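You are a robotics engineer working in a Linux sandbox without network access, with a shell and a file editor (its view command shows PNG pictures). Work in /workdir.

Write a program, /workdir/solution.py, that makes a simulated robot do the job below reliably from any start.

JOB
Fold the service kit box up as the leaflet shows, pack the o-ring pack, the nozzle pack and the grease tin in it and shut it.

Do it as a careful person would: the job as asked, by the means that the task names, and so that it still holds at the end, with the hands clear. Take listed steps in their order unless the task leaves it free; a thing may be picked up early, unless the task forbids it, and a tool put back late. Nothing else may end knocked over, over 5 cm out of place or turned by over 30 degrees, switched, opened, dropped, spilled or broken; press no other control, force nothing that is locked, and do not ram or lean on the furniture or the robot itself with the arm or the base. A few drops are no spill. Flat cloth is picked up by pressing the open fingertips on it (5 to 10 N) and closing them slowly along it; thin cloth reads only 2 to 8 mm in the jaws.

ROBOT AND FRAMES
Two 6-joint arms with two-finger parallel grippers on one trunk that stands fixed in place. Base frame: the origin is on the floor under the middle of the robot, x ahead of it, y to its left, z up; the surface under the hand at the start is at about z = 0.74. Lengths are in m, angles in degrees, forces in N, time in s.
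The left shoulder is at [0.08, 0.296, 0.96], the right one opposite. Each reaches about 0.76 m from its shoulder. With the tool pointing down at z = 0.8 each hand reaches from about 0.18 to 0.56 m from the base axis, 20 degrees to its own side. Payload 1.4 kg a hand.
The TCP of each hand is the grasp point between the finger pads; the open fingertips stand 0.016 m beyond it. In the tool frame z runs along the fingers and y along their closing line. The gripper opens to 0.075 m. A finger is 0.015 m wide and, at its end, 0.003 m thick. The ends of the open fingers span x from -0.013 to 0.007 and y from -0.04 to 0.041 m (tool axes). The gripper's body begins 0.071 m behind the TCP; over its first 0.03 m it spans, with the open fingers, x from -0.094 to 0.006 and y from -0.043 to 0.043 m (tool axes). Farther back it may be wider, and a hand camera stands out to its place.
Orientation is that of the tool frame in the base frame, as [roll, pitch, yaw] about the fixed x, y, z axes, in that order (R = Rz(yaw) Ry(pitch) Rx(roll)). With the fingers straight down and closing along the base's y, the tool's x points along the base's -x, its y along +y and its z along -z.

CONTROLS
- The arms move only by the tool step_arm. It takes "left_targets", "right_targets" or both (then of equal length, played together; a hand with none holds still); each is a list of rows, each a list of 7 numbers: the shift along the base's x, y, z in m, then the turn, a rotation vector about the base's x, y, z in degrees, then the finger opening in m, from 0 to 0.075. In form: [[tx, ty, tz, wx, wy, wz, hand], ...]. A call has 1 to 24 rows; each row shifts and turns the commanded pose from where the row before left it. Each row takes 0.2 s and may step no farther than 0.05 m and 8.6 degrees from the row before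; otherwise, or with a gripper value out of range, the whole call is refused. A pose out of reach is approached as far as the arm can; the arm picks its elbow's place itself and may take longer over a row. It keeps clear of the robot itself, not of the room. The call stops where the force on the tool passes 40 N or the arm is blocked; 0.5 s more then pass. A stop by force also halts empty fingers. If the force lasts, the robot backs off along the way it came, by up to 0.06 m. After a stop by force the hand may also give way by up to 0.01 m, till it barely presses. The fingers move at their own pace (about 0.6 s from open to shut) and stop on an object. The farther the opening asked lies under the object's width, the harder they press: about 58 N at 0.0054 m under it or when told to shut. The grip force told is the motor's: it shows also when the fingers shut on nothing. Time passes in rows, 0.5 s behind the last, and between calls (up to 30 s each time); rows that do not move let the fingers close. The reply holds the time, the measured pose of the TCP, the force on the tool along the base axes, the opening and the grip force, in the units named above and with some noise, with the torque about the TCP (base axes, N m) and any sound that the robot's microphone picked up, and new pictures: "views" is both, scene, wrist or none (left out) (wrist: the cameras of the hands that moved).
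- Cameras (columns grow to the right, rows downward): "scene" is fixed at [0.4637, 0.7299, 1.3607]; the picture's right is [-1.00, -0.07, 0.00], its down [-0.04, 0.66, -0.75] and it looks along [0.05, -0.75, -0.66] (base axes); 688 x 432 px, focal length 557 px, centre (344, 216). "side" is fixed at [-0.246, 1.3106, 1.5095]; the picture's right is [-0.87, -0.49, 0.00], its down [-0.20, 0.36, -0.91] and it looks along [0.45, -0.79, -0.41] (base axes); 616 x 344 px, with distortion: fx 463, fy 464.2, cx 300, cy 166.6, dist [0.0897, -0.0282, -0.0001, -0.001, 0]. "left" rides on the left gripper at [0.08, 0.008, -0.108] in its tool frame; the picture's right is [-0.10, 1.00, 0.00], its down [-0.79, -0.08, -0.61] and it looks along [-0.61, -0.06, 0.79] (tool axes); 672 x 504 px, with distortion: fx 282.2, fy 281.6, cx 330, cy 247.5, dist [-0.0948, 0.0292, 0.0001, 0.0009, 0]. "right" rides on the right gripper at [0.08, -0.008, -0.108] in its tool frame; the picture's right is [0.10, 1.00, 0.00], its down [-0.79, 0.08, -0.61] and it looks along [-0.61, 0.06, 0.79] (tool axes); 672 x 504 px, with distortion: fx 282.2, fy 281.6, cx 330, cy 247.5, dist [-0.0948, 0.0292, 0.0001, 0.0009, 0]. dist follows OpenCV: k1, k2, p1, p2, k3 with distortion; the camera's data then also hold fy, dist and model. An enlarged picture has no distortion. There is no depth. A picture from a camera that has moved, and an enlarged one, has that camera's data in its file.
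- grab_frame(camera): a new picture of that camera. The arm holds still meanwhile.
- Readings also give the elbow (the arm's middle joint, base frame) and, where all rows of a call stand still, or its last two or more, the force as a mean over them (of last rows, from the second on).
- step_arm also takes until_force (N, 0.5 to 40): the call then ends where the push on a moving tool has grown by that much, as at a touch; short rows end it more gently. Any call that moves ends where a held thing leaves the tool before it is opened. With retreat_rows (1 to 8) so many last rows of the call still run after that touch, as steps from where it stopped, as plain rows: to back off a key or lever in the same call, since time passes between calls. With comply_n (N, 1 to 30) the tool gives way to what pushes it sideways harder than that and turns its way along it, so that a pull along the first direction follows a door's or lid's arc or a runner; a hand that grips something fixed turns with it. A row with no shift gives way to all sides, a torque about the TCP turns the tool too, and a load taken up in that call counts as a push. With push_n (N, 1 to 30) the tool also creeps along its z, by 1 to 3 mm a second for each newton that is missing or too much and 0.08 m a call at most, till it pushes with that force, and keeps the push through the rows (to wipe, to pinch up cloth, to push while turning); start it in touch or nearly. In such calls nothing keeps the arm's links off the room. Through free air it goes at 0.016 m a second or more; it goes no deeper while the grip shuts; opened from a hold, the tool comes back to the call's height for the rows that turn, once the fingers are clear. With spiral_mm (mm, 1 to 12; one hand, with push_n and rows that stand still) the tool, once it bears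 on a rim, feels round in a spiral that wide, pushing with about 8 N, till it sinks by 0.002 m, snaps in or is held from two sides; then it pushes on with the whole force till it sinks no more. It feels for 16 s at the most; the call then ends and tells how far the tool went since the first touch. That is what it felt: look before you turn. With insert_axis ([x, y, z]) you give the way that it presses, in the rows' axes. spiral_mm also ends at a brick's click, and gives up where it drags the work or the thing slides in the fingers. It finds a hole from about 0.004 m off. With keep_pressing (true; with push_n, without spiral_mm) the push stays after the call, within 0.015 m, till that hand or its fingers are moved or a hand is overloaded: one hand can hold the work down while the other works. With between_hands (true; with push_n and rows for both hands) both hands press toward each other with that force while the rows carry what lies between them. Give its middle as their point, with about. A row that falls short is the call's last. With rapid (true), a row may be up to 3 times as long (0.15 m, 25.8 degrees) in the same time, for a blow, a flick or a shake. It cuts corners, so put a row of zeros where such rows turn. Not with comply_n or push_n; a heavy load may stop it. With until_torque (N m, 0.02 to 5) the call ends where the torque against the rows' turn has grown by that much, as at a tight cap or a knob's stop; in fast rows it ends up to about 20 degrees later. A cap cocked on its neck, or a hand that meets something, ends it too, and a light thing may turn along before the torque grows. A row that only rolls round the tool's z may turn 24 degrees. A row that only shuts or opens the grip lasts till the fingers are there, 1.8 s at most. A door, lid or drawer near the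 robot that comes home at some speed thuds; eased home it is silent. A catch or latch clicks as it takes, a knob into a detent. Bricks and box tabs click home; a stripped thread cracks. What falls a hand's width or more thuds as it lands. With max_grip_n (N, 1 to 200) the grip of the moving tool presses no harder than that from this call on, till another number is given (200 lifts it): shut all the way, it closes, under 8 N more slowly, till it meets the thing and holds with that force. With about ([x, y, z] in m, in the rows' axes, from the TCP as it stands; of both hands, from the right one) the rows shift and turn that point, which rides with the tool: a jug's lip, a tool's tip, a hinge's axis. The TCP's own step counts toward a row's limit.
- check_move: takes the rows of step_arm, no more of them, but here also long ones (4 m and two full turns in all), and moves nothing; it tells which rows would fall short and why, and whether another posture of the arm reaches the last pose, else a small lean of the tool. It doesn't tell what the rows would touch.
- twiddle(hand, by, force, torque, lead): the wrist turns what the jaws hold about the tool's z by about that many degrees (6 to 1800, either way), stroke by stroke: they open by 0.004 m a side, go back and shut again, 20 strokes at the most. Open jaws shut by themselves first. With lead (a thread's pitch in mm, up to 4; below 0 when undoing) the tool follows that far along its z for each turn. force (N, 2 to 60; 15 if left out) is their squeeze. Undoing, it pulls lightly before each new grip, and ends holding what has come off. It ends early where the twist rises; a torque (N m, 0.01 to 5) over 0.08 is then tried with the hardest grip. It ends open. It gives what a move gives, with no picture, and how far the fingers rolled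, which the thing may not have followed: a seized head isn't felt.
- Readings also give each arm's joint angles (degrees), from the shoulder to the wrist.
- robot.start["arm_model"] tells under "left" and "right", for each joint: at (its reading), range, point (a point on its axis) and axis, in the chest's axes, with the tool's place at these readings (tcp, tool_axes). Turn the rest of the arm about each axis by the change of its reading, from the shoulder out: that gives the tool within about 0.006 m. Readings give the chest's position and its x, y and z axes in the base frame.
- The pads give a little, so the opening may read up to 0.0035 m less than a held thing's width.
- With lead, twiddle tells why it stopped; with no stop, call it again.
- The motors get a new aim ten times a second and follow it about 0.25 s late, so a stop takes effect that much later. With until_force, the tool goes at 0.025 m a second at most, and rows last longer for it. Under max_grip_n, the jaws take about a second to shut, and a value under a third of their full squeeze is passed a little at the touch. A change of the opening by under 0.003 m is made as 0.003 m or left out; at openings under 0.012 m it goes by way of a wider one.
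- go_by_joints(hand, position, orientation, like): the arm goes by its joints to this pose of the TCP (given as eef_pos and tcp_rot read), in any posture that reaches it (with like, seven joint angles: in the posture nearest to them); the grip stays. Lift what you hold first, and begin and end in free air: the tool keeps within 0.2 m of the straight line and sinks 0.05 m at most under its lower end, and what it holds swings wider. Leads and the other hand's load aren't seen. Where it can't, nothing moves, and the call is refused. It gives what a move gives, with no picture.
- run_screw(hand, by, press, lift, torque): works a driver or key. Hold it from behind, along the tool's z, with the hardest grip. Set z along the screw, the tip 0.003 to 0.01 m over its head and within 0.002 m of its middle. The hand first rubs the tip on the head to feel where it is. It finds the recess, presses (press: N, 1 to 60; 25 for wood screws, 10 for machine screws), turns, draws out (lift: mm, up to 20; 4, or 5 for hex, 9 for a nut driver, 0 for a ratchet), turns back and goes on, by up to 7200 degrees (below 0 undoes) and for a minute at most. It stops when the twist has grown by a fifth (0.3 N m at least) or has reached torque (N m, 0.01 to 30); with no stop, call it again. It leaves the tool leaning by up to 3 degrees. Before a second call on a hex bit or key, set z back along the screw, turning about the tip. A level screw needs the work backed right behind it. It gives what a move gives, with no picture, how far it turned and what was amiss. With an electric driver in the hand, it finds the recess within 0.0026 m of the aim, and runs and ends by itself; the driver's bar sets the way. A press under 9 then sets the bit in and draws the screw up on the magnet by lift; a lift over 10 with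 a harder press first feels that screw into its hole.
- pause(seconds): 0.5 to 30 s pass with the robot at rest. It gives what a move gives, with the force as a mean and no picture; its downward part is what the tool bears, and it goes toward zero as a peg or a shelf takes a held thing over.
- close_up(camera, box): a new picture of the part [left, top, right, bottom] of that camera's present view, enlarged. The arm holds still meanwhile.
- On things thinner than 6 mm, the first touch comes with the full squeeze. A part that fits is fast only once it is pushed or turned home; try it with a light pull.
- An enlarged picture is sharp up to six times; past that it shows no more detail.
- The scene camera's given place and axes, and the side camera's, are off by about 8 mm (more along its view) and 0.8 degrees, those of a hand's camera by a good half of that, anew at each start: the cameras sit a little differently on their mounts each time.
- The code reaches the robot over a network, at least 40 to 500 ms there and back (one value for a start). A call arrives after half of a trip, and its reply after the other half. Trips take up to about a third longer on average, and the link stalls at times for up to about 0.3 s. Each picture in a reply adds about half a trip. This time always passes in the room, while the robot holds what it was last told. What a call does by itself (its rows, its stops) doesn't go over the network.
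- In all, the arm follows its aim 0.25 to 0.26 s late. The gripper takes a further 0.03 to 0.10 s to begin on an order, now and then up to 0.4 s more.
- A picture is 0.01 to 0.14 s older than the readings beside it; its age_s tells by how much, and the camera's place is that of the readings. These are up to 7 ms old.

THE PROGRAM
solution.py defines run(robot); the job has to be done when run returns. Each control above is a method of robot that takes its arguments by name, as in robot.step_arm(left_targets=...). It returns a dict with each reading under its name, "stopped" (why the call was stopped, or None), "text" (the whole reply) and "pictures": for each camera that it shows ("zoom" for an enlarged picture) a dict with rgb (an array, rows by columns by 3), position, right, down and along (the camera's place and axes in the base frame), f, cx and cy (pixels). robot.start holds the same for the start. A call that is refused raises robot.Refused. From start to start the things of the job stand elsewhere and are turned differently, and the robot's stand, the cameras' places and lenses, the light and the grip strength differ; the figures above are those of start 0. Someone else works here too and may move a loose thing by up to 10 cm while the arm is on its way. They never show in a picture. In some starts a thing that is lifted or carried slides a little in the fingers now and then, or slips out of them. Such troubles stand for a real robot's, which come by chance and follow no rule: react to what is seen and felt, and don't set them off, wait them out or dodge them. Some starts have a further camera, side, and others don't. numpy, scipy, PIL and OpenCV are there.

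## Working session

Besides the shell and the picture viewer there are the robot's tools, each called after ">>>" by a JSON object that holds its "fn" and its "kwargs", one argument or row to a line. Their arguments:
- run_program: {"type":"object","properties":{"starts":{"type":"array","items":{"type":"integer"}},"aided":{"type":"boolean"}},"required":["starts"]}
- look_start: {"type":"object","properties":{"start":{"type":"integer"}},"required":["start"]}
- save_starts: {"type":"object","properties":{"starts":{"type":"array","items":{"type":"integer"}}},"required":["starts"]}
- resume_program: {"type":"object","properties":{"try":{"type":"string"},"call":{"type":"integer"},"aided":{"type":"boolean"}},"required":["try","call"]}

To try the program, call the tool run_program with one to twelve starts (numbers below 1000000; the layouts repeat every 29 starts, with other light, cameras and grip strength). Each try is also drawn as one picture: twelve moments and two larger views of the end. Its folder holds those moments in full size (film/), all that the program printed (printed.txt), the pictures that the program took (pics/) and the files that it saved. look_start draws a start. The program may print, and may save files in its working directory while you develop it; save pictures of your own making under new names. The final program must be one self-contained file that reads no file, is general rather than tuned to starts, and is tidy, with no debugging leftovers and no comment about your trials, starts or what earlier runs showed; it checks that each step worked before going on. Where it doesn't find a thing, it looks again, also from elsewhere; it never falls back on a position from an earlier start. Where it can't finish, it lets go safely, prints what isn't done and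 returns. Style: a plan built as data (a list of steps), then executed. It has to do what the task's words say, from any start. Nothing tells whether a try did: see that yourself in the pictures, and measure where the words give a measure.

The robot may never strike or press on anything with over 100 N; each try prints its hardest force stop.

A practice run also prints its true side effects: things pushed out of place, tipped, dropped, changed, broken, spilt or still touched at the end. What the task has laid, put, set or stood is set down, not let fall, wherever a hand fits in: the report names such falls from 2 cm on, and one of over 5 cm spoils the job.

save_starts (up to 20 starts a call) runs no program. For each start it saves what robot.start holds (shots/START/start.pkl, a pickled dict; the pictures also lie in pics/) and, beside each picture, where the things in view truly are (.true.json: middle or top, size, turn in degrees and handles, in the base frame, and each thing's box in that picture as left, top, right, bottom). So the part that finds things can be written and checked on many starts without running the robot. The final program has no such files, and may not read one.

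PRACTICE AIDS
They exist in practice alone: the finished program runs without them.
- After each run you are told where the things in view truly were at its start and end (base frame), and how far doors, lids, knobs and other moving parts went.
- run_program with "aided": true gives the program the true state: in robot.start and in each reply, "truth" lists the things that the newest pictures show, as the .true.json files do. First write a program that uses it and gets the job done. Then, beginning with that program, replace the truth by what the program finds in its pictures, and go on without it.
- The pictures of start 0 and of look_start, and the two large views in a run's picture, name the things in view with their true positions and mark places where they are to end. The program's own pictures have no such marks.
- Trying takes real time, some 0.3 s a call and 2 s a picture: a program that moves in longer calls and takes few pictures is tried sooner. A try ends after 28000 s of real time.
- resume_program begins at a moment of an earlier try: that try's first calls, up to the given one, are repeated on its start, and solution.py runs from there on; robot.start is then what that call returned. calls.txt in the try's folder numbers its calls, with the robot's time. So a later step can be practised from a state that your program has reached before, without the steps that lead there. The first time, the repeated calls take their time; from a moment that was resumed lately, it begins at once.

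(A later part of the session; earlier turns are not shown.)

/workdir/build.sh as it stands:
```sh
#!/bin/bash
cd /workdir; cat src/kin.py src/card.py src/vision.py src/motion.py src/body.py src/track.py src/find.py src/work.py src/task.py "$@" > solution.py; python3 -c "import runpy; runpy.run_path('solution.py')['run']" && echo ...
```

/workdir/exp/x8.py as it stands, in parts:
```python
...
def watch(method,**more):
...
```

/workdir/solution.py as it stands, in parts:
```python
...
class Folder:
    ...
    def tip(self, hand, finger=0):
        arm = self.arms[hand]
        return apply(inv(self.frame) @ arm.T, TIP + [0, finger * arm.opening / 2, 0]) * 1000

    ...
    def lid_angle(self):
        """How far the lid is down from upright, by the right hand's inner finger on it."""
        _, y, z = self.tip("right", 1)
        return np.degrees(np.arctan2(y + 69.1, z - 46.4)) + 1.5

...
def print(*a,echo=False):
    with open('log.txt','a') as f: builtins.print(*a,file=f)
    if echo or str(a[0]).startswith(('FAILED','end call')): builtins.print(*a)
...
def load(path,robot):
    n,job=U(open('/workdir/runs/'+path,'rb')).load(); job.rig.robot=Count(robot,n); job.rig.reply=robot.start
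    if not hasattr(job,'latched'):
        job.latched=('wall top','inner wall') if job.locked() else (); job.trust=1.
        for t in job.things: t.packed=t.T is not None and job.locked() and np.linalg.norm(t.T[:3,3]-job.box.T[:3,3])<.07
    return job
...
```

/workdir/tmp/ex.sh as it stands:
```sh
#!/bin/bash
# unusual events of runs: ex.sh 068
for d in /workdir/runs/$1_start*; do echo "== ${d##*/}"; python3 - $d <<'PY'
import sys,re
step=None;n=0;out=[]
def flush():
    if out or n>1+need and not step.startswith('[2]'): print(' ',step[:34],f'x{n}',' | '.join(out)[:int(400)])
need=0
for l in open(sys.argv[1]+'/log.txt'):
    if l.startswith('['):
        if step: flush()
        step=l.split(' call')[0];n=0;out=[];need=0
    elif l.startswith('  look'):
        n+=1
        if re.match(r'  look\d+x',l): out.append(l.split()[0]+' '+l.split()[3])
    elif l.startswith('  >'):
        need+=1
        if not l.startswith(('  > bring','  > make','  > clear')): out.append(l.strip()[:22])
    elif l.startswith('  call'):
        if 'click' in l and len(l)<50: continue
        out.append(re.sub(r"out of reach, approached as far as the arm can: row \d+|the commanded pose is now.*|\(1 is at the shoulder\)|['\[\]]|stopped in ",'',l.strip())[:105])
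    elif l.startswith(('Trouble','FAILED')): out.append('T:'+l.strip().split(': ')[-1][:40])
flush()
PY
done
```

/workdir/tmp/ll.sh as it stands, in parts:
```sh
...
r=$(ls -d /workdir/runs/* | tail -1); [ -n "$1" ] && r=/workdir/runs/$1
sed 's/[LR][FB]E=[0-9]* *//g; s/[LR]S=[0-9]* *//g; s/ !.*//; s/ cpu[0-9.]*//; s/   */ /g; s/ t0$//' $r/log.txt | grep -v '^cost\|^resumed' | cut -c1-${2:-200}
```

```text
truly, at the start (base frame, m): service kit box middle [0.443, -0.069, 0.741], turned -108.0 degrees; o-ring pack middle [0.455, 0.178, 0.749], turned -171.0 degrees; service kit box inside top [0.444, -0.069, 0.743], turned -108.0 degrees; nozzle pack middle [0.57, -0.302, 0.749], turned -116.0 degrees; grease tin middle [0.326, -0.244, 0.749], turned -152.0 degrees; service kit box right front ear middle [0.319, -0.144, 0.741], turned to -0.0 degrees (shut 90.0, open 0.0); service kit box inner wall middle [0.307, -0.025, 0.741], turned to 0.0 degrees (shut 90.0, open 0.0); service kit box right side middle [0.409, -0.173, 0.741], turned to 0.0 degrees (shut 90.0, open 0.0); service kit box wall top middle [0.331, -0.033, 0.741], turned to -0.0 degrees (shut 90.0, open 0.0); service kit box left front ear middle [0.387, 0.064, 0.741], turned to -0.0 degrees (shut 90.0, open 0.0); service kit box front wall middle [0.355, -0.041, 0.741], turned to -0.0 degrees (shut 90.0, open 0.0); service kit box right back ear middle [0.496, -0.201, 0.741], turned to 0.0 degrees (shut 90.0, open 0.0); service kit box left side middle [0.476, 0.035, 0.741], turned to 0.0 degrees (shut 90.0, open 0.0); service kit box back wall middle [0.53, -0.097, 0.741], turned to -0.0 degrees (shut 90.0, open 0.0); service kit box right lid wing middle [0.585, -0.219, 0.741], turned to 0.0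 degrees (shut 90.0, open 0.0); service kit box left back ear middle [0.563, 0.007, 0.741], turned to 0.0 degrees (shut 90.0, open 0.0)
truly, at the end (base frame, m): service kit box middle [0.357, 0.036, 0.741], turned -178.0 degrees; o-ring pack middle [0.386, 0.06, 0.752], turned -178.0 degrees; service kit box inside top [0.357, 0.034, 0.743], turned -178.0 degrees; nozzle pack middle [0.384, 0.007, 0.752], turned 2.0 degrees; grease tin middle [0.31, 0.033, 0.752], turned -151.0 degrees; service kit box wall top middle [0.355, 0.102, 0.787], turned to 90.1 degrees (shut 90.0, open 0.0); service kit box right front ear middle [0.297, 0.1, 0.764], turned to 89.6 degrees (shut 90.0, open 0.0); service kit box front wall middle [0.355, 0.105, 0.764], turned to 89.3 degrees (shut 90.0, open 0.0); service kit box inner wall middle [0.355, 0.098, 0.764], turned to 89.0 degrees (shut 90.0, open 0.0); service kit box lid flap middle [0.356, 0.094, 0.762], turned to 87.4 degrees (shut 90.0, open 0.0); service kit box left front ear middle [0.414, 0.103, 0.764], turned to 89.6 degrees (shut 90.0, open 0.0); service kit box right back ear middle [0.298, -0.032, 0.764], turned to 89.7 degrees (shut 90.0, open 0.0); service kit box right side middle [0.271, 0.033, 0.764], turned to 89.4 degrees (shut 90.0, open 0.0); service kit box right lid wing middle [0.275, 0.03, 0.766], turned to 87.8 degrees (shut 90.0, open 0.0); service kit box lid middle [0.357, 0.031, 0.783], turned to 92.8 degrees (shut 90.0, open 0.0); service kit box back wall middle [0.359, -0.033, 0.764], turned to 90.2 degrees (shut 90.0, open 0.0)
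truly, parts that move: service kit box right front ear turns from 90 (shut) to 0 (open) degrees: -0 at the start, -6.7 to 154.7 on the way, 89.6 at the end; service kit box inner wall turns from 90 (shut) to 0 (open) degrees: 0 at the start, -0.7 to 108.3 on the way, 89 at the end; service kit box right side turns from 90 (shut) to 0 (open) degrees: 0 at the start, -0.1 to 139.3 on the way, 89.4 at the end; service kit box wall top turns from 90 (shut) to 0 (open) degrees: -0 at the start, -1 to 110 on the way, 90.1 at the end; service kit box left front ear turns from 90 (shut) to 0 (open) degrees: -0 at the start, -7.2 to 159.6 on the way, 89.6 at the end; service kit box front wall turns from 90 (shut) to 0 (open) degrees: -0 at the start, -0.1 to 90.6 on the way, 89.3 at the end; service kit box right back ear turns from 90 (shut) to 0 (open) degrees: 0 at the start, -6.8 to 152.6 on the way, 89.7 at the end; service kit box left side turns from 90 (shut) to 0 (open) degrees: 0 at the start, -0.1 to 139.7 on the way, 89.4 at the end
end call 824 real2132

start 44: the program ran to its end; ended at 1686 s after 769 calls; force stops 0; side effects: none; picture: runs/095_start44/film.png
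truly, at the start (base frame, m): service kit box middle [0.45, -0.092, 0.741], turned -108.0 degrees; o-ring pack middle [0.484, 0.179, 0.749], turned -97.0 degrees; service kit box inside top [0.451, -0.092, 0.743], turned -108.0 degrees; nozzle pack middle [0.546, -0.371, 0.749], turned -138.0 degrees; grease tin middle [0.373, -0.279, 0.749], turned 40.0 degrees; service kit box right side middle [0.415, -0.196, 0.741], turned to 0.0 degrees (shut 90.0, open 0.0); service kit box right front ear middle [0.326, -0.166, 0.741], turned to -0.0 degrees (shut 90.0, open 0.0); service kit box inner wall middle [0.314, -0.047, 0.741], turned to -0.0 degrees (shut 90.0, open 0.0); service kit box left front ear middle [0.394, 0.041, 0.741], turned to -0.0 degrees (shut 90.0, open 0.0); service kit box wall top middle [0.338, -0.055, 0.741], turned to -0.0 degrees (shut 90.0, open 0.0); service kit box right back ear middle [0.502, -0.224, 0.741], turned to 0.0 degrees (shut 90.0, open 0.0); service kit box front wall middle [0.362, -0.063, 0.741], turned to -0.0 degrees (shut 90.0, open 0.0); service kit box back wall middle [0.537, -0.121, 0.741], turned to -0.0 degrees (shut 90.0, open 0.0); service kit box left side middle [0.484, 0.012, 0.741], turned to 0.0 degrees (shut 90.0, open 0.0); service kit box right lid wing middle [0.59, -0.243, 0.741], turned to 0.0 degrees (shut 90.0, open 0.0); service kit box lid middle [0.619, -0.148, 0.741], turned to -0.0 degrees (shut 90.0, open 0.0)
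truly, at the end (base frame, m): service kit box middle [0.366, 0.028, 0.741], turned 180.0 degrees; o-ring pack middle [0.398, 0.052, 0.752], turned 180.0 degrees; service kit box inside top [0.366, 0.026, 0.743], turned 180.0 degrees; nozzle pack middle [0.39, 0.0, 0.752], turned -180.0 degrees; grease tin middle [0.314, 0.026, 0.752], turned 40.0 degrees; service kit box wall top middle [0.366, 0.094, 0.787], turned to 87.4 degrees (shut 90.0, open 0.0); service kit box right front ear middle [0.308, 0.093, 0.764], turned to 89.6 degrees (shut 90.0, open 0.0); service kit box front wall middle [0.366, 0.097, 0.764], turned to 89.3 degrees (shut 90.0, open 0.0); service kit box inner wall middle [0.366, 0.09, 0.765], turned to 91.7 degrees (shut 90.0, open 0.0); service kit box lid flap middle [0.366, 0.086, 0.762], turned to 87.8 degrees (shut 90.0, open 0.0); service kit box left front ear middle [0.424, 0.093, 0.764], turned to 89.6 degrees (shut 90.0, open 0.0); service kit box right side middle [0.279, 0.028, 0.764], turned to 89.4 degrees (shut 90.0, open 0.0); service kit box right lid wing middle [0.283, 0.025, 0.766], turned to 87.6 degrees (shut 90.0, open 0.0); service kit box right back ear middle [0.304, -0.038, 0.764], turned to 90.0 degrees (shut 90.0, open 0.0); service kit box lid middle [0.366, 0.023, 0.783], turned to 92.4 degrees (shut 90.0, open 0.0); service kit box back wall middle [0.366, -0.041, 0.764], turned to 90.5 degrees (shut 90.0, open 0.0)
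truly, parts that move: service kit box right side turns from 90 (shut) to 0 (open) degrees: 0 at the start, -0.1 to 139.6 on the way, 89.4 at the end; service kit box right front ear turns from 90 (shut) to 0 (open) degrees: -0 at the start, -6.9 to 152.7 on the way, 89.6 at the end; service kit box inner wall turns from 90 (shut) to 0 (open) degrees: -0 at the start, -0.7 to 110.8 on the way, 91.7 at the end; service kit box left front ear turns from 90 (shut) to 0 (open) degrees: -0 at the start, -6.6 to 152.5 on the way, 89.6 at the end; service kit box wall top turns from 90 (shut) to 0 (open) degrees: -0 at the start, -1.1 to 110.3 on the way, 87.4 at the end; service kit box right back ear turns from 90 (shut) to 0 (open) degrees: 0 at the start, -7.2 to 152.6 on the way, 90 at the end; service kit box front wall turns from 90 (shut) to 0 (open) degrees: -0 at the start, -0.1 to 90.6 on the way, 89.3 at the end; service kit box back wall turns from 90 (shut) to 0 (open) degrees: -0 at the start, -0.9 to 90.6 on the way, 90.5 at the end
end call 768 real2135

start 47: the program ran to its end; ended at 1496 s after 777 calls; force stops 0; side effects: none; picture: runs/095_start47/film.png
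truly, at the start (base frame, m): service kit box middle [0.361, 0.07, 0.741], turned -77.0 degrees; o-ring pack middle [0.482, 0.291, 0.749], turned -39.0 degrees; service kit box inside top [0.362, 0.07, 0.743], turned -77.0 degrees; nozzle pack middle [0.555, -0.155, 0.749], turned 150.0 degrees; grease tin middle [0.392, -0.169, 0.749], turned 76.0 degrees; adjusting knob middle [0.455, -0.52, 0.853], turned -90.0 degrees; service kit box left side middle [0.337, 0.176, 0.741], turned to 0.0 degrees (shut 90.0, open 0.0); service kit box left front ear middle [0.245, 0.155, 0.741], turned to -0.0 degrees (shut 90.0, open 0.0); service kit box front wall middle [0.271, 0.049, 0.741], turned to -0.0 degrees (shut 90.0, open 0.0); scrap dish middle [0.335, -0.67, 0.752], turned -90.0 degrees; service kit box wall top middle [0.246, 0.044, 0.741], turned to -0.0 degrees (shut 90.0, open 0.0); service kit box left back ear middle [0.426, 0.196, 0.741], turned to 0.0 degrees (shut 90.0, open 0.0); service kit box inner wall middle [0.221, 0.038, 0.741], turned to 0.0 degrees (shut 90.0, open 0.0); new piston middle [0.495, -0.655, 0.79], turned -90.0 degrees; service kit box back wall middle [0.45, 0.09, 0.741], turned to -0.0 degrees (shut 90.0, open 0.0); service kit box right side middle [0.385, -0.037, 0.741], turned to 0.0 degrees (shut 90.0, open 0.0)
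truly, at the end (base frame, m): service kit box middle [0.378, 0.035, 0.741], turned -179.0 degrees; o-ring pack middle [0.408, 0.06, 0.752], turned 1.0 degrees; service kit box inside top [0.378, 0.033, 0.743], turned -179.0 degrees; nozzle pack middle [0.406, 0.008, 0.752], turned -179.0 degrees; grease tin middle [0.328, 0.028, 0.752], turned 77.0 degrees; service kit box wall top middle [0.376, 0.101, 0.787], turned to 87.9 degrees (shut 90.0, open 0.0); service kit box right front ear middle [0.318, 0.099, 0.764], turned to 89.6 degrees (shut 90.0, open 0.0); service kit box front wall middle [0.376, 0.104, 0.764], turned to 89.3 degrees (shut 90.0, open 0.0); service kit box inner wall middle [0.377, 0.097, 0.765], turned to 91.2 degrees (shut 90.0, open 0.0); service kit box lid flap middle [0.377, 0.093, 0.762], turned to 86.1 degrees (shut 90.0, open 0.0); service kit box left front ear middle [0.435, 0.102, 0.764], turned to 89.6 degrees (shut 90.0, open 0.0); service kit box right side middle [0.291, 0.033, 0.764], turned to 89.5 degrees (shut 90.0, open 0.0); service kit box right back ear middle [0.318, -0.033, 0.764], turned to 89.5 degrees (shut 90.0, open 0.0); service kit box right lid wing middle [0.295, 0.029, 0.766], turned to 87.6 degrees (shut 90.0, open 0.0); service kit box lid middle [0.378, 0.029, 0.783], turned to 93.8 degrees (shut 90.0, open 0.0); service kit box back wall middle [0.38, -0.035, 0.764], turned to 89.1 degrees (shut 90.0, open 0.0)
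truly, parts that move: service kit box left side turns from 90 (shut) to 0 (open) degrees: 0 at the start, -0.1 to 139.4 on the way, 89.5 at the end; service kit box left front ear turns from 90 (shut) to 0 (open) degrees: -0 at the start, -6.7 to 154.1 on the way, 89.6 at the end; service kit box front wall turns from 90 (shut) to 0 (open) degrees: -0 at the start, -0.1 to 90.5 on the way, 89.3 at the end; service kit box wall top turns from 90 (shut) to 0 (open) degrees: -0 at the start, -0.2 to 110.2 on the way, 87.9 at the end; service kit box left back ear turns from 90 (shut) to 0 (open) degrees: 0 at the start, -6.8 to 155.6 on the way, 89.5 at the end; service kit box inner wall turns from 90 (shut) to 0 (open) degrees: 0 at the start, 0 to 108.3 on the way, 91.2 at the end; service kit box back wall turns from 90 (shut) to 0 (open) degrees: -0 at the start, -0.8 to 90.6 on the way, 89.1 at the end; service kit box right side turns from 90 (shut) to 0 (open) degrees: 0 at the start, -0.1 to 139.6 on the way, 89.5 at the end
end call 774 real1971

start 71: the program ran to its end; ended at 1522 s after 796 calls; force stops 0; side effects: none; picture: runs/095_start71/film.png
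truly, at the start (base frame, m): service kit box middle [0.378, -0.095, 0.741], turned -67.0 degrees; o-ring pack middle [0.3, 0.073, 0.749], turned 3.0 degrees; service kit box inside top [0.379, -0.094, 0.743], turned -67.0 degrees; nozzle pack middle [0.654, -0.296, 0.749], turned -116.0 degrees; grease tin middle [0.498, -0.255, 0.749], turned -84.0 degrees; service kit box right front ear middle [0.334, -0.232, 0.741], turned to -0.0 degrees (shut 90.0, open 0.0); service kit box left front ear middle [0.248, -0.032, 0.741], turned to -0.0 degrees (shut 90.0, open 0.0); service kit box left side middle [0.334, 0.006, 0.741], turned to 0.0 degrees (shut 90.0, open 0.0); service kit box inner wall middle [0.246, -0.151, 0.741], turned to 0.0 degrees (shut 90.0, open 0.0); service kit box wall top middle [0.27, -0.141, 0.741], turned to -0.0 degrees (shut 90.0, open 0.0); service kit box front wall middle [0.293, -0.131, 0.741], turned to -0.0 degrees (shut 90.0, open 0.0); service kit box right side middle [0.421, -0.195, 0.741], turned to 0.0 degrees (shut 90.0, open 0.0); service kit box left back ear middle [0.418, 0.042, 0.741], turned to 0.0 degrees (shut 90.0, open 0.0); service kit box back wall middle [0.462, -0.058, 0.741], turned to -0.0 degrees (shut 90.0, open 0.0); service kit box right back ear middle [0.505, -0.158, 0.741], turned to 0.0 degrees (shut 90.0, open 0.0); service kit box left lid wing middle [0.505, 0.068, 0.741], turned to 0.0 degrees (shut 90.0, open 0.0)
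truly, at the end (base frame, m): service kit box middle [0.366, 0.035, 0.741], turned -179.0 degrees; o-ring pack middle [0.388, 0.061, 0.752], turned 1.0 degrees; service kit box inside top [0.366, 0.033, 0.743], turned -179.0 degrees; nozzle pack middle [0.387, 0.004, 0.752], turned -178.0 degrees; grease tin middle [0.319, 0.035, 0.752], turned -134.0 degrees; service kit box wall top middle [0.364, 0.101, 0.787], turned to 87.2 degrees (shut 90.0, open 0.0); service kit box right front ear middle [0.306, 0.099, 0.764], turned to 89.6 degrees (shut 90.0, open 0.0); service kit box front wall middle [0.364, 0.104, 0.764], turned to 89.3 degrees (shut 90.0, open 0.0); service kit box inner wall middle [0.364, 0.097, 0.765], turned to 91.8 degrees (shut 90.0, open 0.0); service kit box lid flap middle [0.364, 0.093, 0.762], turned to 85.5 degrees (shut 90.0, open 0.0); service kit box right back ear middle [0.306, -0.033, 0.764], turned to 89.5 degrees (shut 90.0, open 0.0); service kit box left front ear middle [0.422, 0.102, 0.764], turned to 89.6 degrees (shut 90.0, open 0.0); service kit box right side middle [0.279, 0.033, 0.764], turned to 89.6 degrees (shut 90.0, open 0.0); service kit box right lid wing middle [0.283, 0.029, 0.766], turned to 88.1 degrees (shut 90.0, open 0.0); service kit box back wall middle [0.367, -0.035, 0.764], turned to 88.6 degrees (shut 90.0, open 0.0); service kit box lid middle [0.366, 0.029, 0.783], turned to 94.3 degrees (shut 90.0, open 0.0)
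truly, parts that move: service kit box right front ear turns from 90 (shut) to 0 (open) degrees: -0 at the start, -6.8 to 157.7 on the way, 89.6 at the end; service kit box left front ear turns from 90 (shut) to 0 (open) degrees: -0 at the start, -6.9 to 159 on the way, 89.6 at the end; service kit box left side turns from 90 (shut) to 0 (open) degrees: 0 at the start, -0.1 to 139.6 on the way, 89 at the end; service kit box inner wall turns from 90 (shut) to 0 (open) degrees: 0 at the start, 0 to 111.3 on the way, 91.8 at the end; service kit box wall top turns from 90 (shut) to 0 (open) degrees: -0 at the start, -0 to 110.9 on the way, 87.2 at the end; service kit box front wall turns from 90 (shut) to 0 (open) degrees: -0 at the start, -0.1 to 90.9 on the way, 89.3 at the end; service kit box right side turns from 90 (shut) to 0 (open) degrees: 0 at the start, -0.1 to 139.5 on the way, 89.6 at the end; service kit box left back ear turns from 90 (shut) to 0 (open) degrees: 0 at the start, -7.2 to 150.3 on the way, 89.5 at the end
end call 793 real2005
```

```bash
cd /workdir; tmp/ex.sh 095 | cut -c1-260; sed -n '/^\[16\]/,$p' runs/095_start39/log.txt | sed 's/[LR][FB]E=[0-9]* *//g; s/[LR]S=[0-9]* *//g; s/   */ /g' | cut -c1-230
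```

```text
== 095_start30
  [15] lock the front wall x1 call 484 row 2 (left hand): the held thing left the tool; 
  [20] pack the nozzle pack x3 
  [22] shut the box x1 look803x3 trust0.72
== 095_start32
  [15] lock the front wall x1 call 487 row 2 (left hand): the held thing left the tool;  | look525x2 trust0.85
  [22] shut the box x1 look782x3 trust0.78
== 095_start34
  [22] shut the box x1 look785x2 trust0.79
== 095_start35
  [15] lock the front wall x1 call 466 row 3 (left hand): the held thing left the tool;  | call 471 row 2 (left hand): the held thing left the tool; 
  [17] fold the right wing x2 call 572 "right hand  (row 1: the arm cant take that pose from this posture; short by 0.0 m and 4.0 degre
  [19] pack the o-ring pack x3 
== 095_start37
  [17] fold the right wing x2 call 570 "right hand  (row 1: the arm cant take that pose from this posture; short by 0.0 m and 4.0 degre
  [21] pack the grease tin x2 call 699 row 6 (right hand): the held thing left the tool;  | T:the held thing left the tool; the comman
  [22] shut the box x1 look793x3 trust0.77
== 095_start38
  [13] lift the front wall x2 
  [15] lock the front wall x1 call 524 row 3 (left hand): the held thing left the tool;  | call 527 row 2 (left hand): the held thing left the tool; 
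  [22] shut the box x1 look818x3 trust0.78
== 095_start39
  [15] lock the front wall x1 call 518 row 2 (left hand): the held thing left the tool;  | call 520 row 2 (left hand): the held thing left the tool; 
  [22] shut the box x4 look838x3 trust0.79 | T:the tuck does not go in behind the front | look894x3 trust0.74
== 095_start40
  [2] lay the blank straight x2 T:the o-ring pack is not held properly
  [22] shut the box x1 look851x3 trust0.79
== 095_start43
  [13] lift the front wall x2 
  [15] lock the front wall x1 call 524 row 2 (left hand): the held thing left the tool; 
  [22] shut the box x1 look824x3 trust0.75
== 095_start44
  [15] lock the front wall x1 call 477 row 2 (left hand): the held thing left the tool; 
  [16] raise the back wall and fold  x2 call 543 "right hand  (row 1: the arm cant take that pose from this posture; short by 0.0 m and 3.0 degre
  [22] shut the box x1 look768x2 trust0.79
== 095_start47
  [22] shut the box x1 look774x3 trust0.78
== 095_start71
  [9] fold the left back ear in x2 call 276 "left hand  (row 1: the arm cant take that pose from this posture; short by 0.0 m and 3.0 degree
  [15] lock the front wall x1 call 499 row 2 (left hand): the held thing left the tool; 
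  [22] shut the box x1 look793x3 trust0.75
[16] raise the back wall and fold the left wing call 554 real1587
 > bring the left wing within reach
 look567 cpu0.7 t1251 trust0.90 box[365.7 121.1] -90.0 FW=90 WT=87 IW=93 || off[ -3.7 -11.1] -1.8 true: !o-r[ 3.7 -3.9] -2 m0.79 tilt0 !noz[-12.3 -2.9] -2 m0.83 tilt0 !gre[-14.3 0.1] 0 m0.77 tilt0
 look597 cpu2.3 t1325 trust0.88 box[365.5 120.5] -90.2 FW=89 WT=86 IW=93 BW=31 LW=87 || off[ -3.5 -10.5] -1.5 true: !noz[-12.5 -3.5] -2 m0.20 tilt0 !gre[-14.5 -0.5] 0 m0.00 tilt0
[17] fold the right wing call 597 real1744
 > bring the right wing within reach
 look611 cpu0.6 t1350 trust0.91 box[401.8 141.4] -84.2 FW=89 WT=86 IW=93 BW=31 LW=87 || off[ -2.8 -12.4] -1.8 true: !o-r[ 2.8 -3.6] -2 m0.63 tilt0 !noz[-13.2 -1.6] -2 m0.00 tilt0 !gre[-15.2 1.4] 0 m0.67 tilt0
 look638 cpu2.4 t1421 trust0.89 box[400.2 140.2] -84.8 FW=89 WT=86 IW=93 BW=34 LW=88 RW=88 || off[ -3.2 -11.2] -1.8 true: !o-r[ 3.2 -4.8] -2 m0.64 tilt0 !noz[-12.8 -2.8] -2 m0.00 tilt0 !gre[-14.8 -0.8] 0 m0.62 tilt0
[18] fold the tuck call 638 real1908
 > bring the tuck within reach
 look651 cpu0.7 t1445 trust0.90 box[379.4 111.2] -90.2 FW=89 WT=86 IW=92 BW=33 LW=87 RW=88 || off[ -3.4 -11.2] -1.5 true: !noz[-12.6 -2.8] -2 m0.00 tilt0 !gre[-14.6 -0.8] 0 m0.00 tilt0
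 look678 cpu1.9 t1502 trust0.88 box[379.4 111.1] -90.8 FW=89 WT=86 IW=92 BW=33 T=57 LW=87 RW=88 || off[ -3.4 -11.1] -1.5 true: !o-r[ 3.4 -3.9] -2 m0.74 tilt0 !noz[-12.6 -2.9] -2 m0.00 tilt0 !gre[-14.6 -0.9] 0 m0.00 tilt0
[19] pack the o-ring pack call 678 real2038
 > bring the box between the hands
 look693 cpu0.6 t1529 trust0.87 box[360.3 25.5] -89.7 FW=89 WT=86 IW=92 BW=33 T=58 LW=88 RW=88 || off[ -6.3 -10.5] -2.0 true: !o-r[ 8.3 -2.5] -2 m0.81 tilt0 !noz[-9.7 -6.5] 2 m0.42 tilt0 !gre[-11.7 -1.5] 0 m0.00 tilt0
 o-ring pack m0.92 [524. 252. 740.] 0
 held o-r o43.5 at [ 5.6 -4.7 2.8] yaw-2 tilt0
 held o-r o43.5 at [ 1.2 -0.1 4.4] yaw-2 tilt1
 o-ring pack m0.88 [393.2 54.6 742. ] 0
 look721 cpu0.7 t1571 trust0.85 box[360.4 29.5] -89.2 FW=89 WT=86 IW=92 BW=33 T=58 LW=87 RW=88 || off[ -6.4 -10.5] -2.0 true: !noz[-9.6 -6.5] 2 m0.30 tilt0 !gre[-11.6 -1.5] 0 m0.00 tilt0
[20] pack the nozzle pack call 721 real2131
 nozzle pack m0.84 [ 514. -281. 740.] 0
 held noz o35.5 at [-13.7 -2.3 3.4] yaw-2 tilt0
 held noz o35.5 at [-2.7 -1.2 4.1] yaw-2 tilt0
 nozzle pack m0.91 [381.9 -1.1 742. ] 2
 look748 cpu0.5 t1616 trust0.83 box[360.3 30.1] -89.2 FW=90 WT=86 IW=92 BW=32 T=58 LW=88 RW=88 || off[ -6.3 -11.1] -1.9 true: !noz[-8.4 -3.4] -2 m0.91 tilt0 !gre[-11.7 -0.9] 0 m0.00 tilt0
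[21] pack the grease tin call 748 real2191
 grease tin m0.94 [ 420. -311. 740.] 0
 held gre o45.4 at [-10.9 0.2 3.3] yaw20 tilt0
 held gre o45.4 at [0.3 2.7 6.7] yaw19 tilt0
 grease tin m0.88 [316.4 26.5 742. ] 0
 look778 cpu0.6 t1664 trust0.84 box[360.4 29.8] -89.3 FW=90 WT=86 IW=93 BW=32 T=58 LW=88 RW=88 || off[ -6.4 -10.8] -1.9 true: !noz[-8.4 -3.3] -2 m0.91 tilt0
[22] shut the box call 778 real2252
 look838x3 cpu61.9 t1790 trust0.79 box[359.9 37.5] -88.7 FW=92 WT=87 IW=92 BW=49 L=55 T=28 LW=89 RW=88 || off[ -5.9 -13.5] -1.9 true: L=52 FW=89 !noz[-8.7 -2.6] -2 m0.91 tilt0
Trouble while trying to shut the box: the tuck does not go in behind the front wall
 look894x3 cpu20.5 t1922 trust0.74 box[359.1 44.8] -88.1 FW=91 WT=87 IW=93 BW=50 L=54 T=41 LW=89 RW=87 || off[ -6.1 -11.8] -1.9 true: !noz[-7.9 -3.9] -2 m0.91 tilt0
 > bring the box between the hands
 look910 cpu0.5 t1957 trust0.80 box[360.2 28. ] -89.9 FW=90 WT=86 IW=92 BW=50 L=53 T=38 LW=89 RW=88 || off[ -6.2 -11. ] -1.8 true: !noz[-9. -4.] -2 m0.91 tilt0
 look959 cpu7.1 t2043 trust0.92 box[361.1 48.9] -88.4 FW=90 WT=86 IW=92 BW=86 L=83 T=82 LW=89 RW=86 || off[ -5.1 -10.9] -1.6 true: T=92 WT=90 IW=90 !o-r[-1.3 -4.9] -4 m0.88 tilt0 !noz[-9.8 -4.8] -1 m0.91 tilt0
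end call 959 real2838
cost {'step_arm': (773, 2193), 'go_by_joints': (4, 4), 'grab_frame': (54, 76), 'close_up': (112, 139), 'pause': (17, 291)}
```

View /workdir/runs/095_start39/film.png

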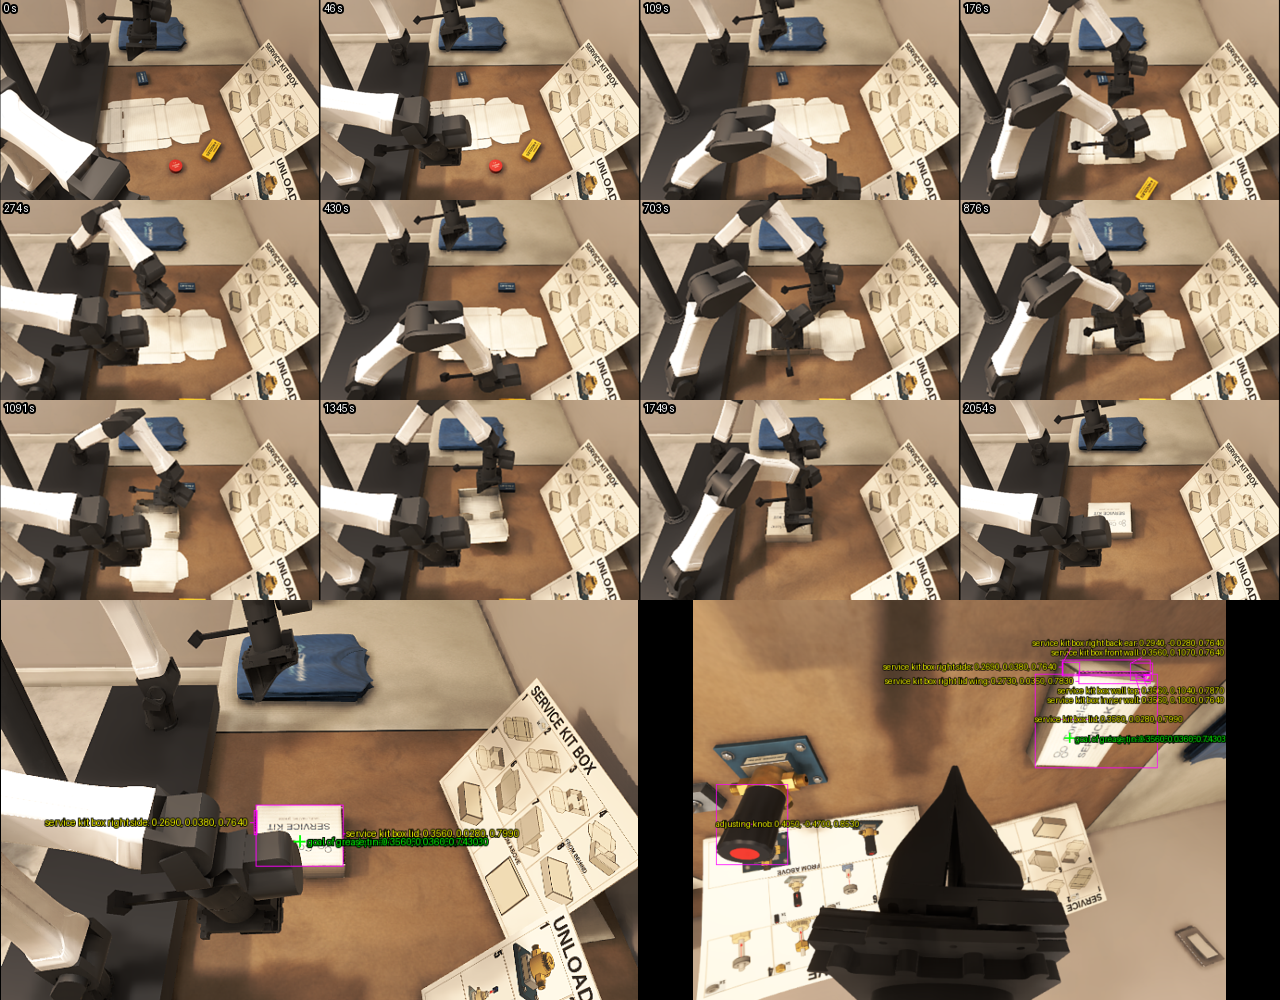

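```bash
cd /workdir && cat exp/x8.py exp/x9.py; grep -n "^778 \|^ *778" runs/095_start39/calls.txt; sed -n '779,840p' runs/095_start39/calls.txt | cut -c1-120 | head -5; cat tmp/g4.py | head -30
```

```text
_mv=Rig.move; ON=[None]; LAST=[0]
WATCH=dict(method='shut',angles=('lid','tuck','back wall'),hands=HANDS,finger={'left':0,'right':1},cam='scene',step=3.5)
def line(job,force=False):
    W=WATCH; r=job.rig.robot; r.fresh={}; r.grab_frame(camera=W['cam']); p=true_place(job); ta=truth_angles(r.fresh.values())
    out=(' '.join(f'{h[0]}{job.tip(h,W["finger"][h]).round()}'+(f'F{(job.frame[:3,:3].T@load_of(job.arms[h])).round()[1:]} o{job.arms[h].opening*1000:.0f}' if len(W['hands'])==1 else '') for h in W['hands']),' '.join(f'{abbr(k)}={ta[k]:.0f}' for k in W['angles'] if k in ta),f'b{((p[0]-job.box.T[:3,3])*1000).round()} {p[1]:.0f} t{p[2]}' if p else '')
    key=np.r_[job.tip('left'),job.tip('right'),[ta.get(k,0) for k in W['angles']]]
    out+=(' '.join(f'{job.arms[h].force.round()}' for h in HANDS),)*W.get('forces',0)
    if force or np.abs(key-LAST[0]).max()>W['step']: print(r.n,*out); LAST[0]=key
def mv(rig,paths,*a,**k):
    _mv(rig,paths,*a,**k)
    if ON[0]: line(ON[0])
Rig.move=mv
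def watch(method,**more):
    WATCH.update(more); inner=getattr(Job,method)
    def outer(job,*a):
        ON[0]=job
        try: inner(job,*a)
        except Trouble as e: print('Trouble',e)
        finally: ON[0]=None
        raise SystemExit
    setattr(Job,method,outer)
_run=run
def run(robot):
    try: _run(robot)
    except SystemExit: pass
_run2=run
def run(robot):
    global FROM
    t=robot.start['time_s']
    if t>900:
        FROM='088_start13/ck_15.pkl'; watch('lock_front',angles=('front wall','wall top','inner wall'),hands=['left'],finger={'left':-1},step=2.5)
    else:
        FROM='088_start17/ck_4.pkl' if t>270 else '088_start13/ck_4.pkl'; watch('lift_right_side',angles=('right side','left side'),hands=['left'],finger={'left':1},step=1,forces=1)
    _run2(robot)
778:778 1665.7 s close_up
779 1669.4 s step_arm
780 1670.6 s step_arm
781 1673.3 s step_arm
782 1676.1 s step_arm
783 1678.4 s step_arm
import pickle,glob,numpy as np,collections
np.set_printoptions(precision=2,suppress=True,linewidth=200)
G=collections.defaultdict(list); D={}
for d in sorted(glob.glob('/workdir/runs/094_start*'),key=lambda s:int(s.split('start')[-1])):
    M,g=pickle.load(open(d+'/moves.pkl','rb')); D[d.split('start')[-1]]=M
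    for n,a,b,o,op in g:
        if o==0: G[a,b].append(op*1000)
for k,v in G.items(): print(k,len(v),np.percentile(v,[0,10,50,100]))
def free(m):
    n=m['names']; return not m['push'].any() and (n[1] in('reach','approach','survey') or n[0]=='park')
print('per start/hand: friction and sag residual per joint (deg), rms before/after')
for s,M in D.items():
    for h in ('left','right'):
        X=[m for m in M if m['hand']==h and free(m)]
        f=[];g=[];b=[];a=[]
        for j in range(6):
            r=np.array([(np.degrees(m['qa']-m['q']-m['lead'])[j],m['side'][j]) for m in X if (m['q']-m['q0'])[j]*m['side'][j]>np.radians(.1)])
            p,n=np.median(r[r[:,1]>0,0]),np.median(r[r[:,1]<0,0]); f.append((p-n)/2); g.append((p+n)/2)
            b.append(np.abs(r[:,0]).mean()); a.append(np.abs(r[:,0]-np.where(r[:,1]>0,p,n)).mean())
        print(s.rjust(2),h[0],len(X),'f',np.array(f),'g',np.array(g),'b',np.array(b),'a',np.array(a))
```

```bash
cd /workdir/tmp && cat > g5.py <<'E'
import pickle,glob,sys,runpy,numpy as np
G=runpy.run_path('/workdir/solution.py'); globals().update({k:v for k,v in G.items() if not k.startswith('__')})
class U2(pickle.Unpickler):
    def find_class(s,m,n): return G[n] if n in G and not m.startswith(('numpy','scipy','builtins')) else super().find_class(m,n)
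def trace(run,k=22):
    n,job=U2(open(f'/workdir/runs/{run}/ck_{k}.pkl','rb')).load()
    M,g=pickle.load(open(f'/workdir/runs/{run}/moves.pkl','rb'))
    for m in M:
        if m['n']<=n: continue
        a=job.arms[m['hand']]; a.q,a.side,a.opening=m['q'],m['side'],m['opening']
        yield job,m
if __name__=='__main__':
    for run in sys.argv[1:]:
        print('==',run)
        for job,m in trace(run):
            nm=[x for x in m['names'] if x in('lower_lid','tuck_in','pin','park')]
            if nm[:1]==['park']: break
            if nm[:1]==['tuck_in'] or nm[:1]==['lower_lid'] and job.lid_angle()>50 and job.tip('right',1)[1]>-10:
                print(m['n'],nm[0][:4],m['hand'][0],'l',job.tip('left').round(),'r',job.tip('right',1).round(),f'lid{job.lid_angle():.0f}','err',(m['err']*1000).round(),'push',m['push'].round())
E
python3 g5.py 095_start39 095_start34 | sed 's/\. / /g; s/\.\]/]/g; s/\[ */[/g; s/  */ /g'
```

```text
(no output)
```

```bash
cd /workdir/tmp && sed -i "s/globals().update({k:v for k,v in G.items() if not k.startswith('__')})/globals().update({k:v for k,v in G.items() if not k.startswith('__') and k!='print'})/" g5.py && rm -f log.txt && python3 g5.py 095_start39 095_start34 | sed 's/\. / /g; s/\.\]/]/g; s/\[ */[/g; s/  */ /g'
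```

```text
== 095_start39
795 lowe r l [-1 60 46] r [0 2 90] lid60 err [1 8 1] push [-0 2 -2]
796 lowe r l [-1 60 46] r [1 -2 91] lid58 err [1 4 3] push [-0 1 -1]
797 lowe r l [-1 60 46] r [1 -5 92] lid56 err [1 1 4] push [-0 0 -1]
798 lowe r l [-1 60 46] r [-1 -5 89] lid58 err [-1 -1 3] push [-0 4 -15]
799 tuck l l [-3 63 112] r [-1 -5 89] lid58 err [-3 -0 -1] push [0 0 0]
800 tuck l l [-4 60 101] r [-1 -5 89] lid58 err [-4 0 0] push [0 -1 -1]
801 tuck l l [-3 60 99] r [-1 -5 89] lid58 err [-3 1 -2] push [1 -2 -1]
802 tuck l l [-1 59 100] r [-1 -5 89] lid58 err [-1 -0 -0] push [1 -2 -1]
803 tuck l l [-0 56 99] r [-1 -5 89] lid58 err [-0 0 2] push [1 -3 -2]
804 tuck l l [-0 56 96] r [-1 -5 89] lid58 err [-0 1 -1] push [1 -4 -2]
805 tuck l l [3 54 91] r [-1 -5 89] lid58 err [3 4 -3] push [1 -5 -3]
806 tuck l l [5 54 91] r [-1 -5 89] lid58 err [5 4 -2] push [1 -6 -2]
807 tuck l l [5 53 92] r [-1 -5 89] lid58 err [5 3 -2] push [0 -7 -2]
808 tuck l l [4 58 74] r [-1 -5 89] lid58 err [4 5 -3] push [0 -5 -2]
808 tuck r l [4 58 74] r [1 0 80] lid66 err [1 1 2] push [-0 4 -15]
809 tuck l l [5 59 73] r [1 0 80] lid66 err [5 6 -4] push [0 -5 -2]
810 tuck l l [4 57 76] r [1 0 80] lid66 err [4 3 -1] push [-1 -6 -1]
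811 tuck l l [-11 39 82] r [1 0 80] lid66 err [-11 -15 5] push [-1 -7 -1]
812 tuck l l [-4 47 70] r [1 0 80] lid66 err [-4 -9 3] push [0 -5 -1]
812 tuck r l [-4 47 70] r [1 4 76] lid69 err [0 2 2] push [-0 4 -15]
813 tuck l l [-4 47 71] r [1 4 76] lid69 err [-4 -8 4] push [0 -5 -1]
814 tuck l l [2 52 69] r [1 4 76] lid69 err [2 -4 2] push [0 -2 -1]
815 tuck l l [0 54 67] r [1 4 76] lid69 err [0 -2 1] push [0 -1 -1]
816 tuck l l [-2 50 63] r [1 4 76] lid69 err [-2 -7 5] push [0 -5 -1]
816 tuck r l [-2 50 63] r [1 7 71] lid73 err [1 4 2] push [-0 4 -15]
817 tuck l l [-1 50 63] r [1 7 71] lid73 err [-1 -7 5] push [0 -5 -1]
818 tuck l l [-0 50 63] r [1 7 71] lid73 err [-0 -6 5] push [0 -3 -1]
819 tuck l l [-0 52 61] r [1 7 71] lid73 err [-0 -5 3] push [0 -1 -1]
820 tuck l l [-1 51 61] r [1 7 71] lid73 err [-1 -7 7] push [0 -5 -1]
820 tuck r l [-1 51 61] r [1 9 66] lid77 err [1 5 3] push [-0 4 -15]
821 tuck l l [-0 51 60] r [1 9 66] lid77 err [-0 -6 6] push [0 -5 -1]
822 tuck l l [-0 51 59] r [1 9 66] lid77 err [-0 -6 5] push [0 -4 -2]
823 tuck l l [-0 52 59] r [1 9 66] lid77 err [-0 -5 5] push [0 -2 -2]
824 tuck r l [-0 52 59] r [1 12 58] lid83 err [1 6 2] push [-0 4 -15]
825 tuck l l [-1 84 74] r [1 12 58] lid83 err [-1 -6 4] push [0 -3 -1]
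826 tuck r l [-1 84 74] r [1 14 50] lid89 err [1 7 1] push [-0 2 -10]
827 tuck r l [-1 84 74] r [0 15 70] lid76 err [-1 1 1] push [0 0 0]
== 095_start34
752 lowe r l [-2 59 46] r [1 0 90] lid59 err [1 6 1] push [-0 2 -2]
753 lowe r l [-2 59 46] r [1 -1 90] lid59 err [2 4 2] push [-0 1 -1]
754 lowe r l [-2 59 46] r [1 -5 89] lid58 err [1 1 1] push [-0 0 -1]
755 lowe r l [-2 59 46] r [-3 -7 84] lid60 err [-3 -3 -1] push [-0 4 -15]
756 tuck l l [-0 65 104] r [-3 -7 84] lid60 err [-0 -0 -2] push [0 0 0]
757 tuck l l [-0 61 95] r [-3 -7 84] lid60 err [-0 -1 0] push [0 -1 -1]
758 tuck l l [-0 56 91] r [-3 -7 84] lid60 err [-0 -1 -0] push [0 -2 -1]
759 tuck l l [-1 52 88] r [-3 -7 84] lid60 err [-1 -0 -1] push [0 -3 -2]
760 tuck l l [-3 52 73] r [-3 -7 84] lid60 err [-3 -1 -3] push [0 -4 -2]
760 tuck r l [-3 52 73] r [-2 -2 77] lid67 err [-2 -2 -1] push [-0 4 -15]
761 tuck l l [-3 53 73] r [-2 -2 77] lid67 err [-3 -1 -3] push [0 -4 -2]
762 tuck l l [1 52 76] r [-2 -2 77] lid67 err [1 -1 -0] push [0 -3 -0]
763 tuck l l [0 53 67] r [-2 -2 77] lid67 err [0 -3 -0] push [0 -4 -1]
763 tuck r l [0 53 67] r [-2 0 73] lid71 err [-2 -2 -1] push [-0 4 -15]
764 tuck l l [-0 53 66] r [-2 0 73] lid71 err [-0 -2 -1] push [0 -4 -1]
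765 tuck l l [-0 54 66] r [-2 0 73] lid71 err [-0 -2 -1] push [-0 -3 -0]
766 tuck l l [-1 55 56] r [-2 0 73] lid71 err [-1 -2 -2] push [0 -5 -1]
766 tuck r l [-1 55 56] r [-1 2 68] lid75 err [-1 -2 -1] push [-0 4 -15]
767 tuck l l [-1 55 56] r [-1 2 68] lid75 err [-1 -1 -2] push [0 -5 -1]
768 tuck l l [-0 56 56] r [-1 2 68] lid75 err [-0 -1 -2] push [-0 -4 0]
769 tuck l l [-0 56 56] r [-1 2 68] lid75 err [-0 -1 -2] push [-0 -3 1]
770 tuck l l [-1 55 50] r [-1 2 68] lid75 err [-1 -2 -4] push [0 -5 -1]
770 tuck r l [-1 55 50] r [-1 4 63] lid79 err [-1 -1 -0] push [-0 4 -15]
771 tuck l l [-1 55 50] r [-1 4 63] lid79 err [-1 -2 -4] push [0 -5 -1]
772 tuck l l [-1 56 52] r [-1 4 63] lid79 err [-1 -1 -2] push [-0 -3 1]
773 tuck l l [-1 57 52] r [-1 4 63] lid79 err [-1 0 -2] push [-0 -2 1]
774 tuck r l [-1 57 52] r [-1 4 54] lid86 err [-2 -3 -2] push [-0 4 -15]
775 tuck l l [1 82 74] r [-1 4 54] lid86 err [1 -8 4] push [0 -3 -1]
776 tuck r l [1 82 74] r [-1 8 43] lid94 err [-1 1 -5] push [-0 2 -10]
777 tuck r l [1 82 74] r [-2 7 60] lid81 err [-1 -1 -2] push [0 0 0]
```

```bash
cd /workdir && cat > exp/x9.py <<'E'
FROM='095_start39/ck_22.pkl'
watch('shut',angles=('back wall','lid','tuck','left wing','right wing'),step=2.)
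E
./build.sh exp/dev.py exp/x8.py exp/x9.py
```

```text
built
```

>>> {"fn": "resume_program", "kwargs": {
  "try": "095_start39",
  "call": 778,
  "aided": true
}}

```text
start 39: the program ran to its end; ended at 1777 s after 100 calls; force stops 0; side effects: none; picture: runs/096_start39/film.png
truly, at the start (base frame, m): service kit box middle [0.311, 0.046, 0.741], turned -85.0 degrees; o-ring pack middle [0.32, 0.302, 0.749], turned 101.0 degrees; service kit box inside top [0.313, 0.046, 0.743], turned -85.0 degrees; nozzle pack middle [0.584, -0.092, 0.749], turned -125.0 degrees; grease tin middle [0.448, -0.156, 0.749], turned -160.0 degrees; adjusting knob middle [0.405, -0.47, 0.853], turned -90.0 degrees; service kit box left side middle [0.301, 0.155, 0.741], turned to 0.0 degrees (shut 90.0, open 0.0); service kit box left front ear middle [0.207, 0.146, 0.741], turned to -0.0 degrees (shut 90.0, open 0.0); service kit box left back ear middle [0.392, 0.163, 0.741], turned to 0.0 degrees (shut 90.0, open 0.0); scrap dish middle [0.285, -0.62, 0.752], turned -90.0 degrees; service kit box front wall middle [0.22, 0.037, 0.741], turned to -0.0 degrees (shut 90.0, open 0.0); service kit box back wall middle [0.403, 0.054, 0.741], turned to -0.0 degrees (shut 90.0, open 0.0); service kit box wall top middle [0.194, 0.035, 0.741], turned to -0.0 degrees (shut 90.0, open 0.0); service kit box inner wall middle [0.169, 0.033, 0.741], turned to 0.0 degrees (shut 90.0, open 0.0); service kit box left lid wing middle [0.483, 0.161, 0.741], turned to 0.0 degrees (shut 90.0, open 0.0); service kit box lid middle [0.489, 0.062, 0.741], turned to -0.0 degrees (shut 90.0, open 0.0)
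truly, at the end (base frame, m): service kit box middle [0.355, 0.025, 0.741], turned 179.0 degrees; o-ring pack middle [0.387, 0.049, 0.752], turned 178.0 degrees; service kit box inside top [0.355, 0.024, 0.743], turned 179.0 degrees; nozzle pack middle [0.375, -0.006, 0.752], turned 179.0 degrees; grease tin middle [0.31, 0.024, 0.752], turned -160.0 degrees; service kit box lid middle [0.355, 0.018, 0.787], turned to 92.4 degrees (shut 90.0, open 0.0); service kit box wall top middle [0.356, 0.091, 0.787], turned to 87.0 degrees (shut 90.0, open 0.0); service kit box lid flap middle [0.356, 0.083, 0.769], turned to 87.1 degrees (shut 90.0, open 0.0); service kit box front wall middle [0.356, 0.095, 0.764], turned to 89.3 degrees (shut 90.0, open 0.0); service kit box inner wall middle [0.356, 0.088, 0.765], turned to 92.0 degrees (shut 90.0, open 0.0); service kit box back wall middle [0.354, -0.045, 0.764], turned to 87.1 degrees (shut 90.0, open 0.0); service kit box right front ear middle [0.298, 0.092, 0.764], turned to 89.6 degrees (shut 90.0, open 0.0); service kit box left front ear middle [0.414, 0.09, 0.764], turned to 89.6 degrees (shut 90.0, open 0.0); service kit box right back ear middle [0.293, -0.04, 0.764], turned to 89.4 degrees (shut 90.0, open 0.0); service kit box left back ear middle [0.416, -0.042, 0.764], turned to 89.4 degrees (shut 90.0, open 0.0); service kit box right lid wing middle [0.273, 0.022, 0.77], turned to 87.8 degrees (shut 90.0, open 0.0)
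truly, parts that move: service kit box left side turns from 90 (shut) to 0 (open) degrees: 0 at the start, 0 to 139.6 on the way, 89 at the end; service kit box left front ear turns from 90 (shut) to 0 (open) degrees: -0 at the start, -7.1 to 153.6 on the way, 89.6 at the end; service kit box left back ear turns from 90 (shut) to 0 (open) degrees: 0 at the start, -7.4 to 153.6 on the way, 89.4 at the end; service kit box front wall turns from 90 (shut) to 0 (open) degrees: -0 at the start, -0 to 90.6 on the way, 89.3 at the end; service kit box back wall turns from 90 (shut) to 0 (open) degrees: -0 at the start, -0.8 to 90.7 on the way, 87.1 at the end; service kit box wall top turns from 90 (shut) to 0 (open) degrees: -0 at the start, -0.1 to 102.8 on the way, 87 at the end; service kit box inner wall turns from 90 (shut) to 0 (open) degrees: 0 at the start, 0 to 110.1 on the way, 92 at the end; service kit box left lid wing turns from 90 (shut) to 0 (open) degrees: 0 at the start, 0 to 147.4 on the way, 87.9 at the end
resumed 095_start39/ck_22.pkl
```

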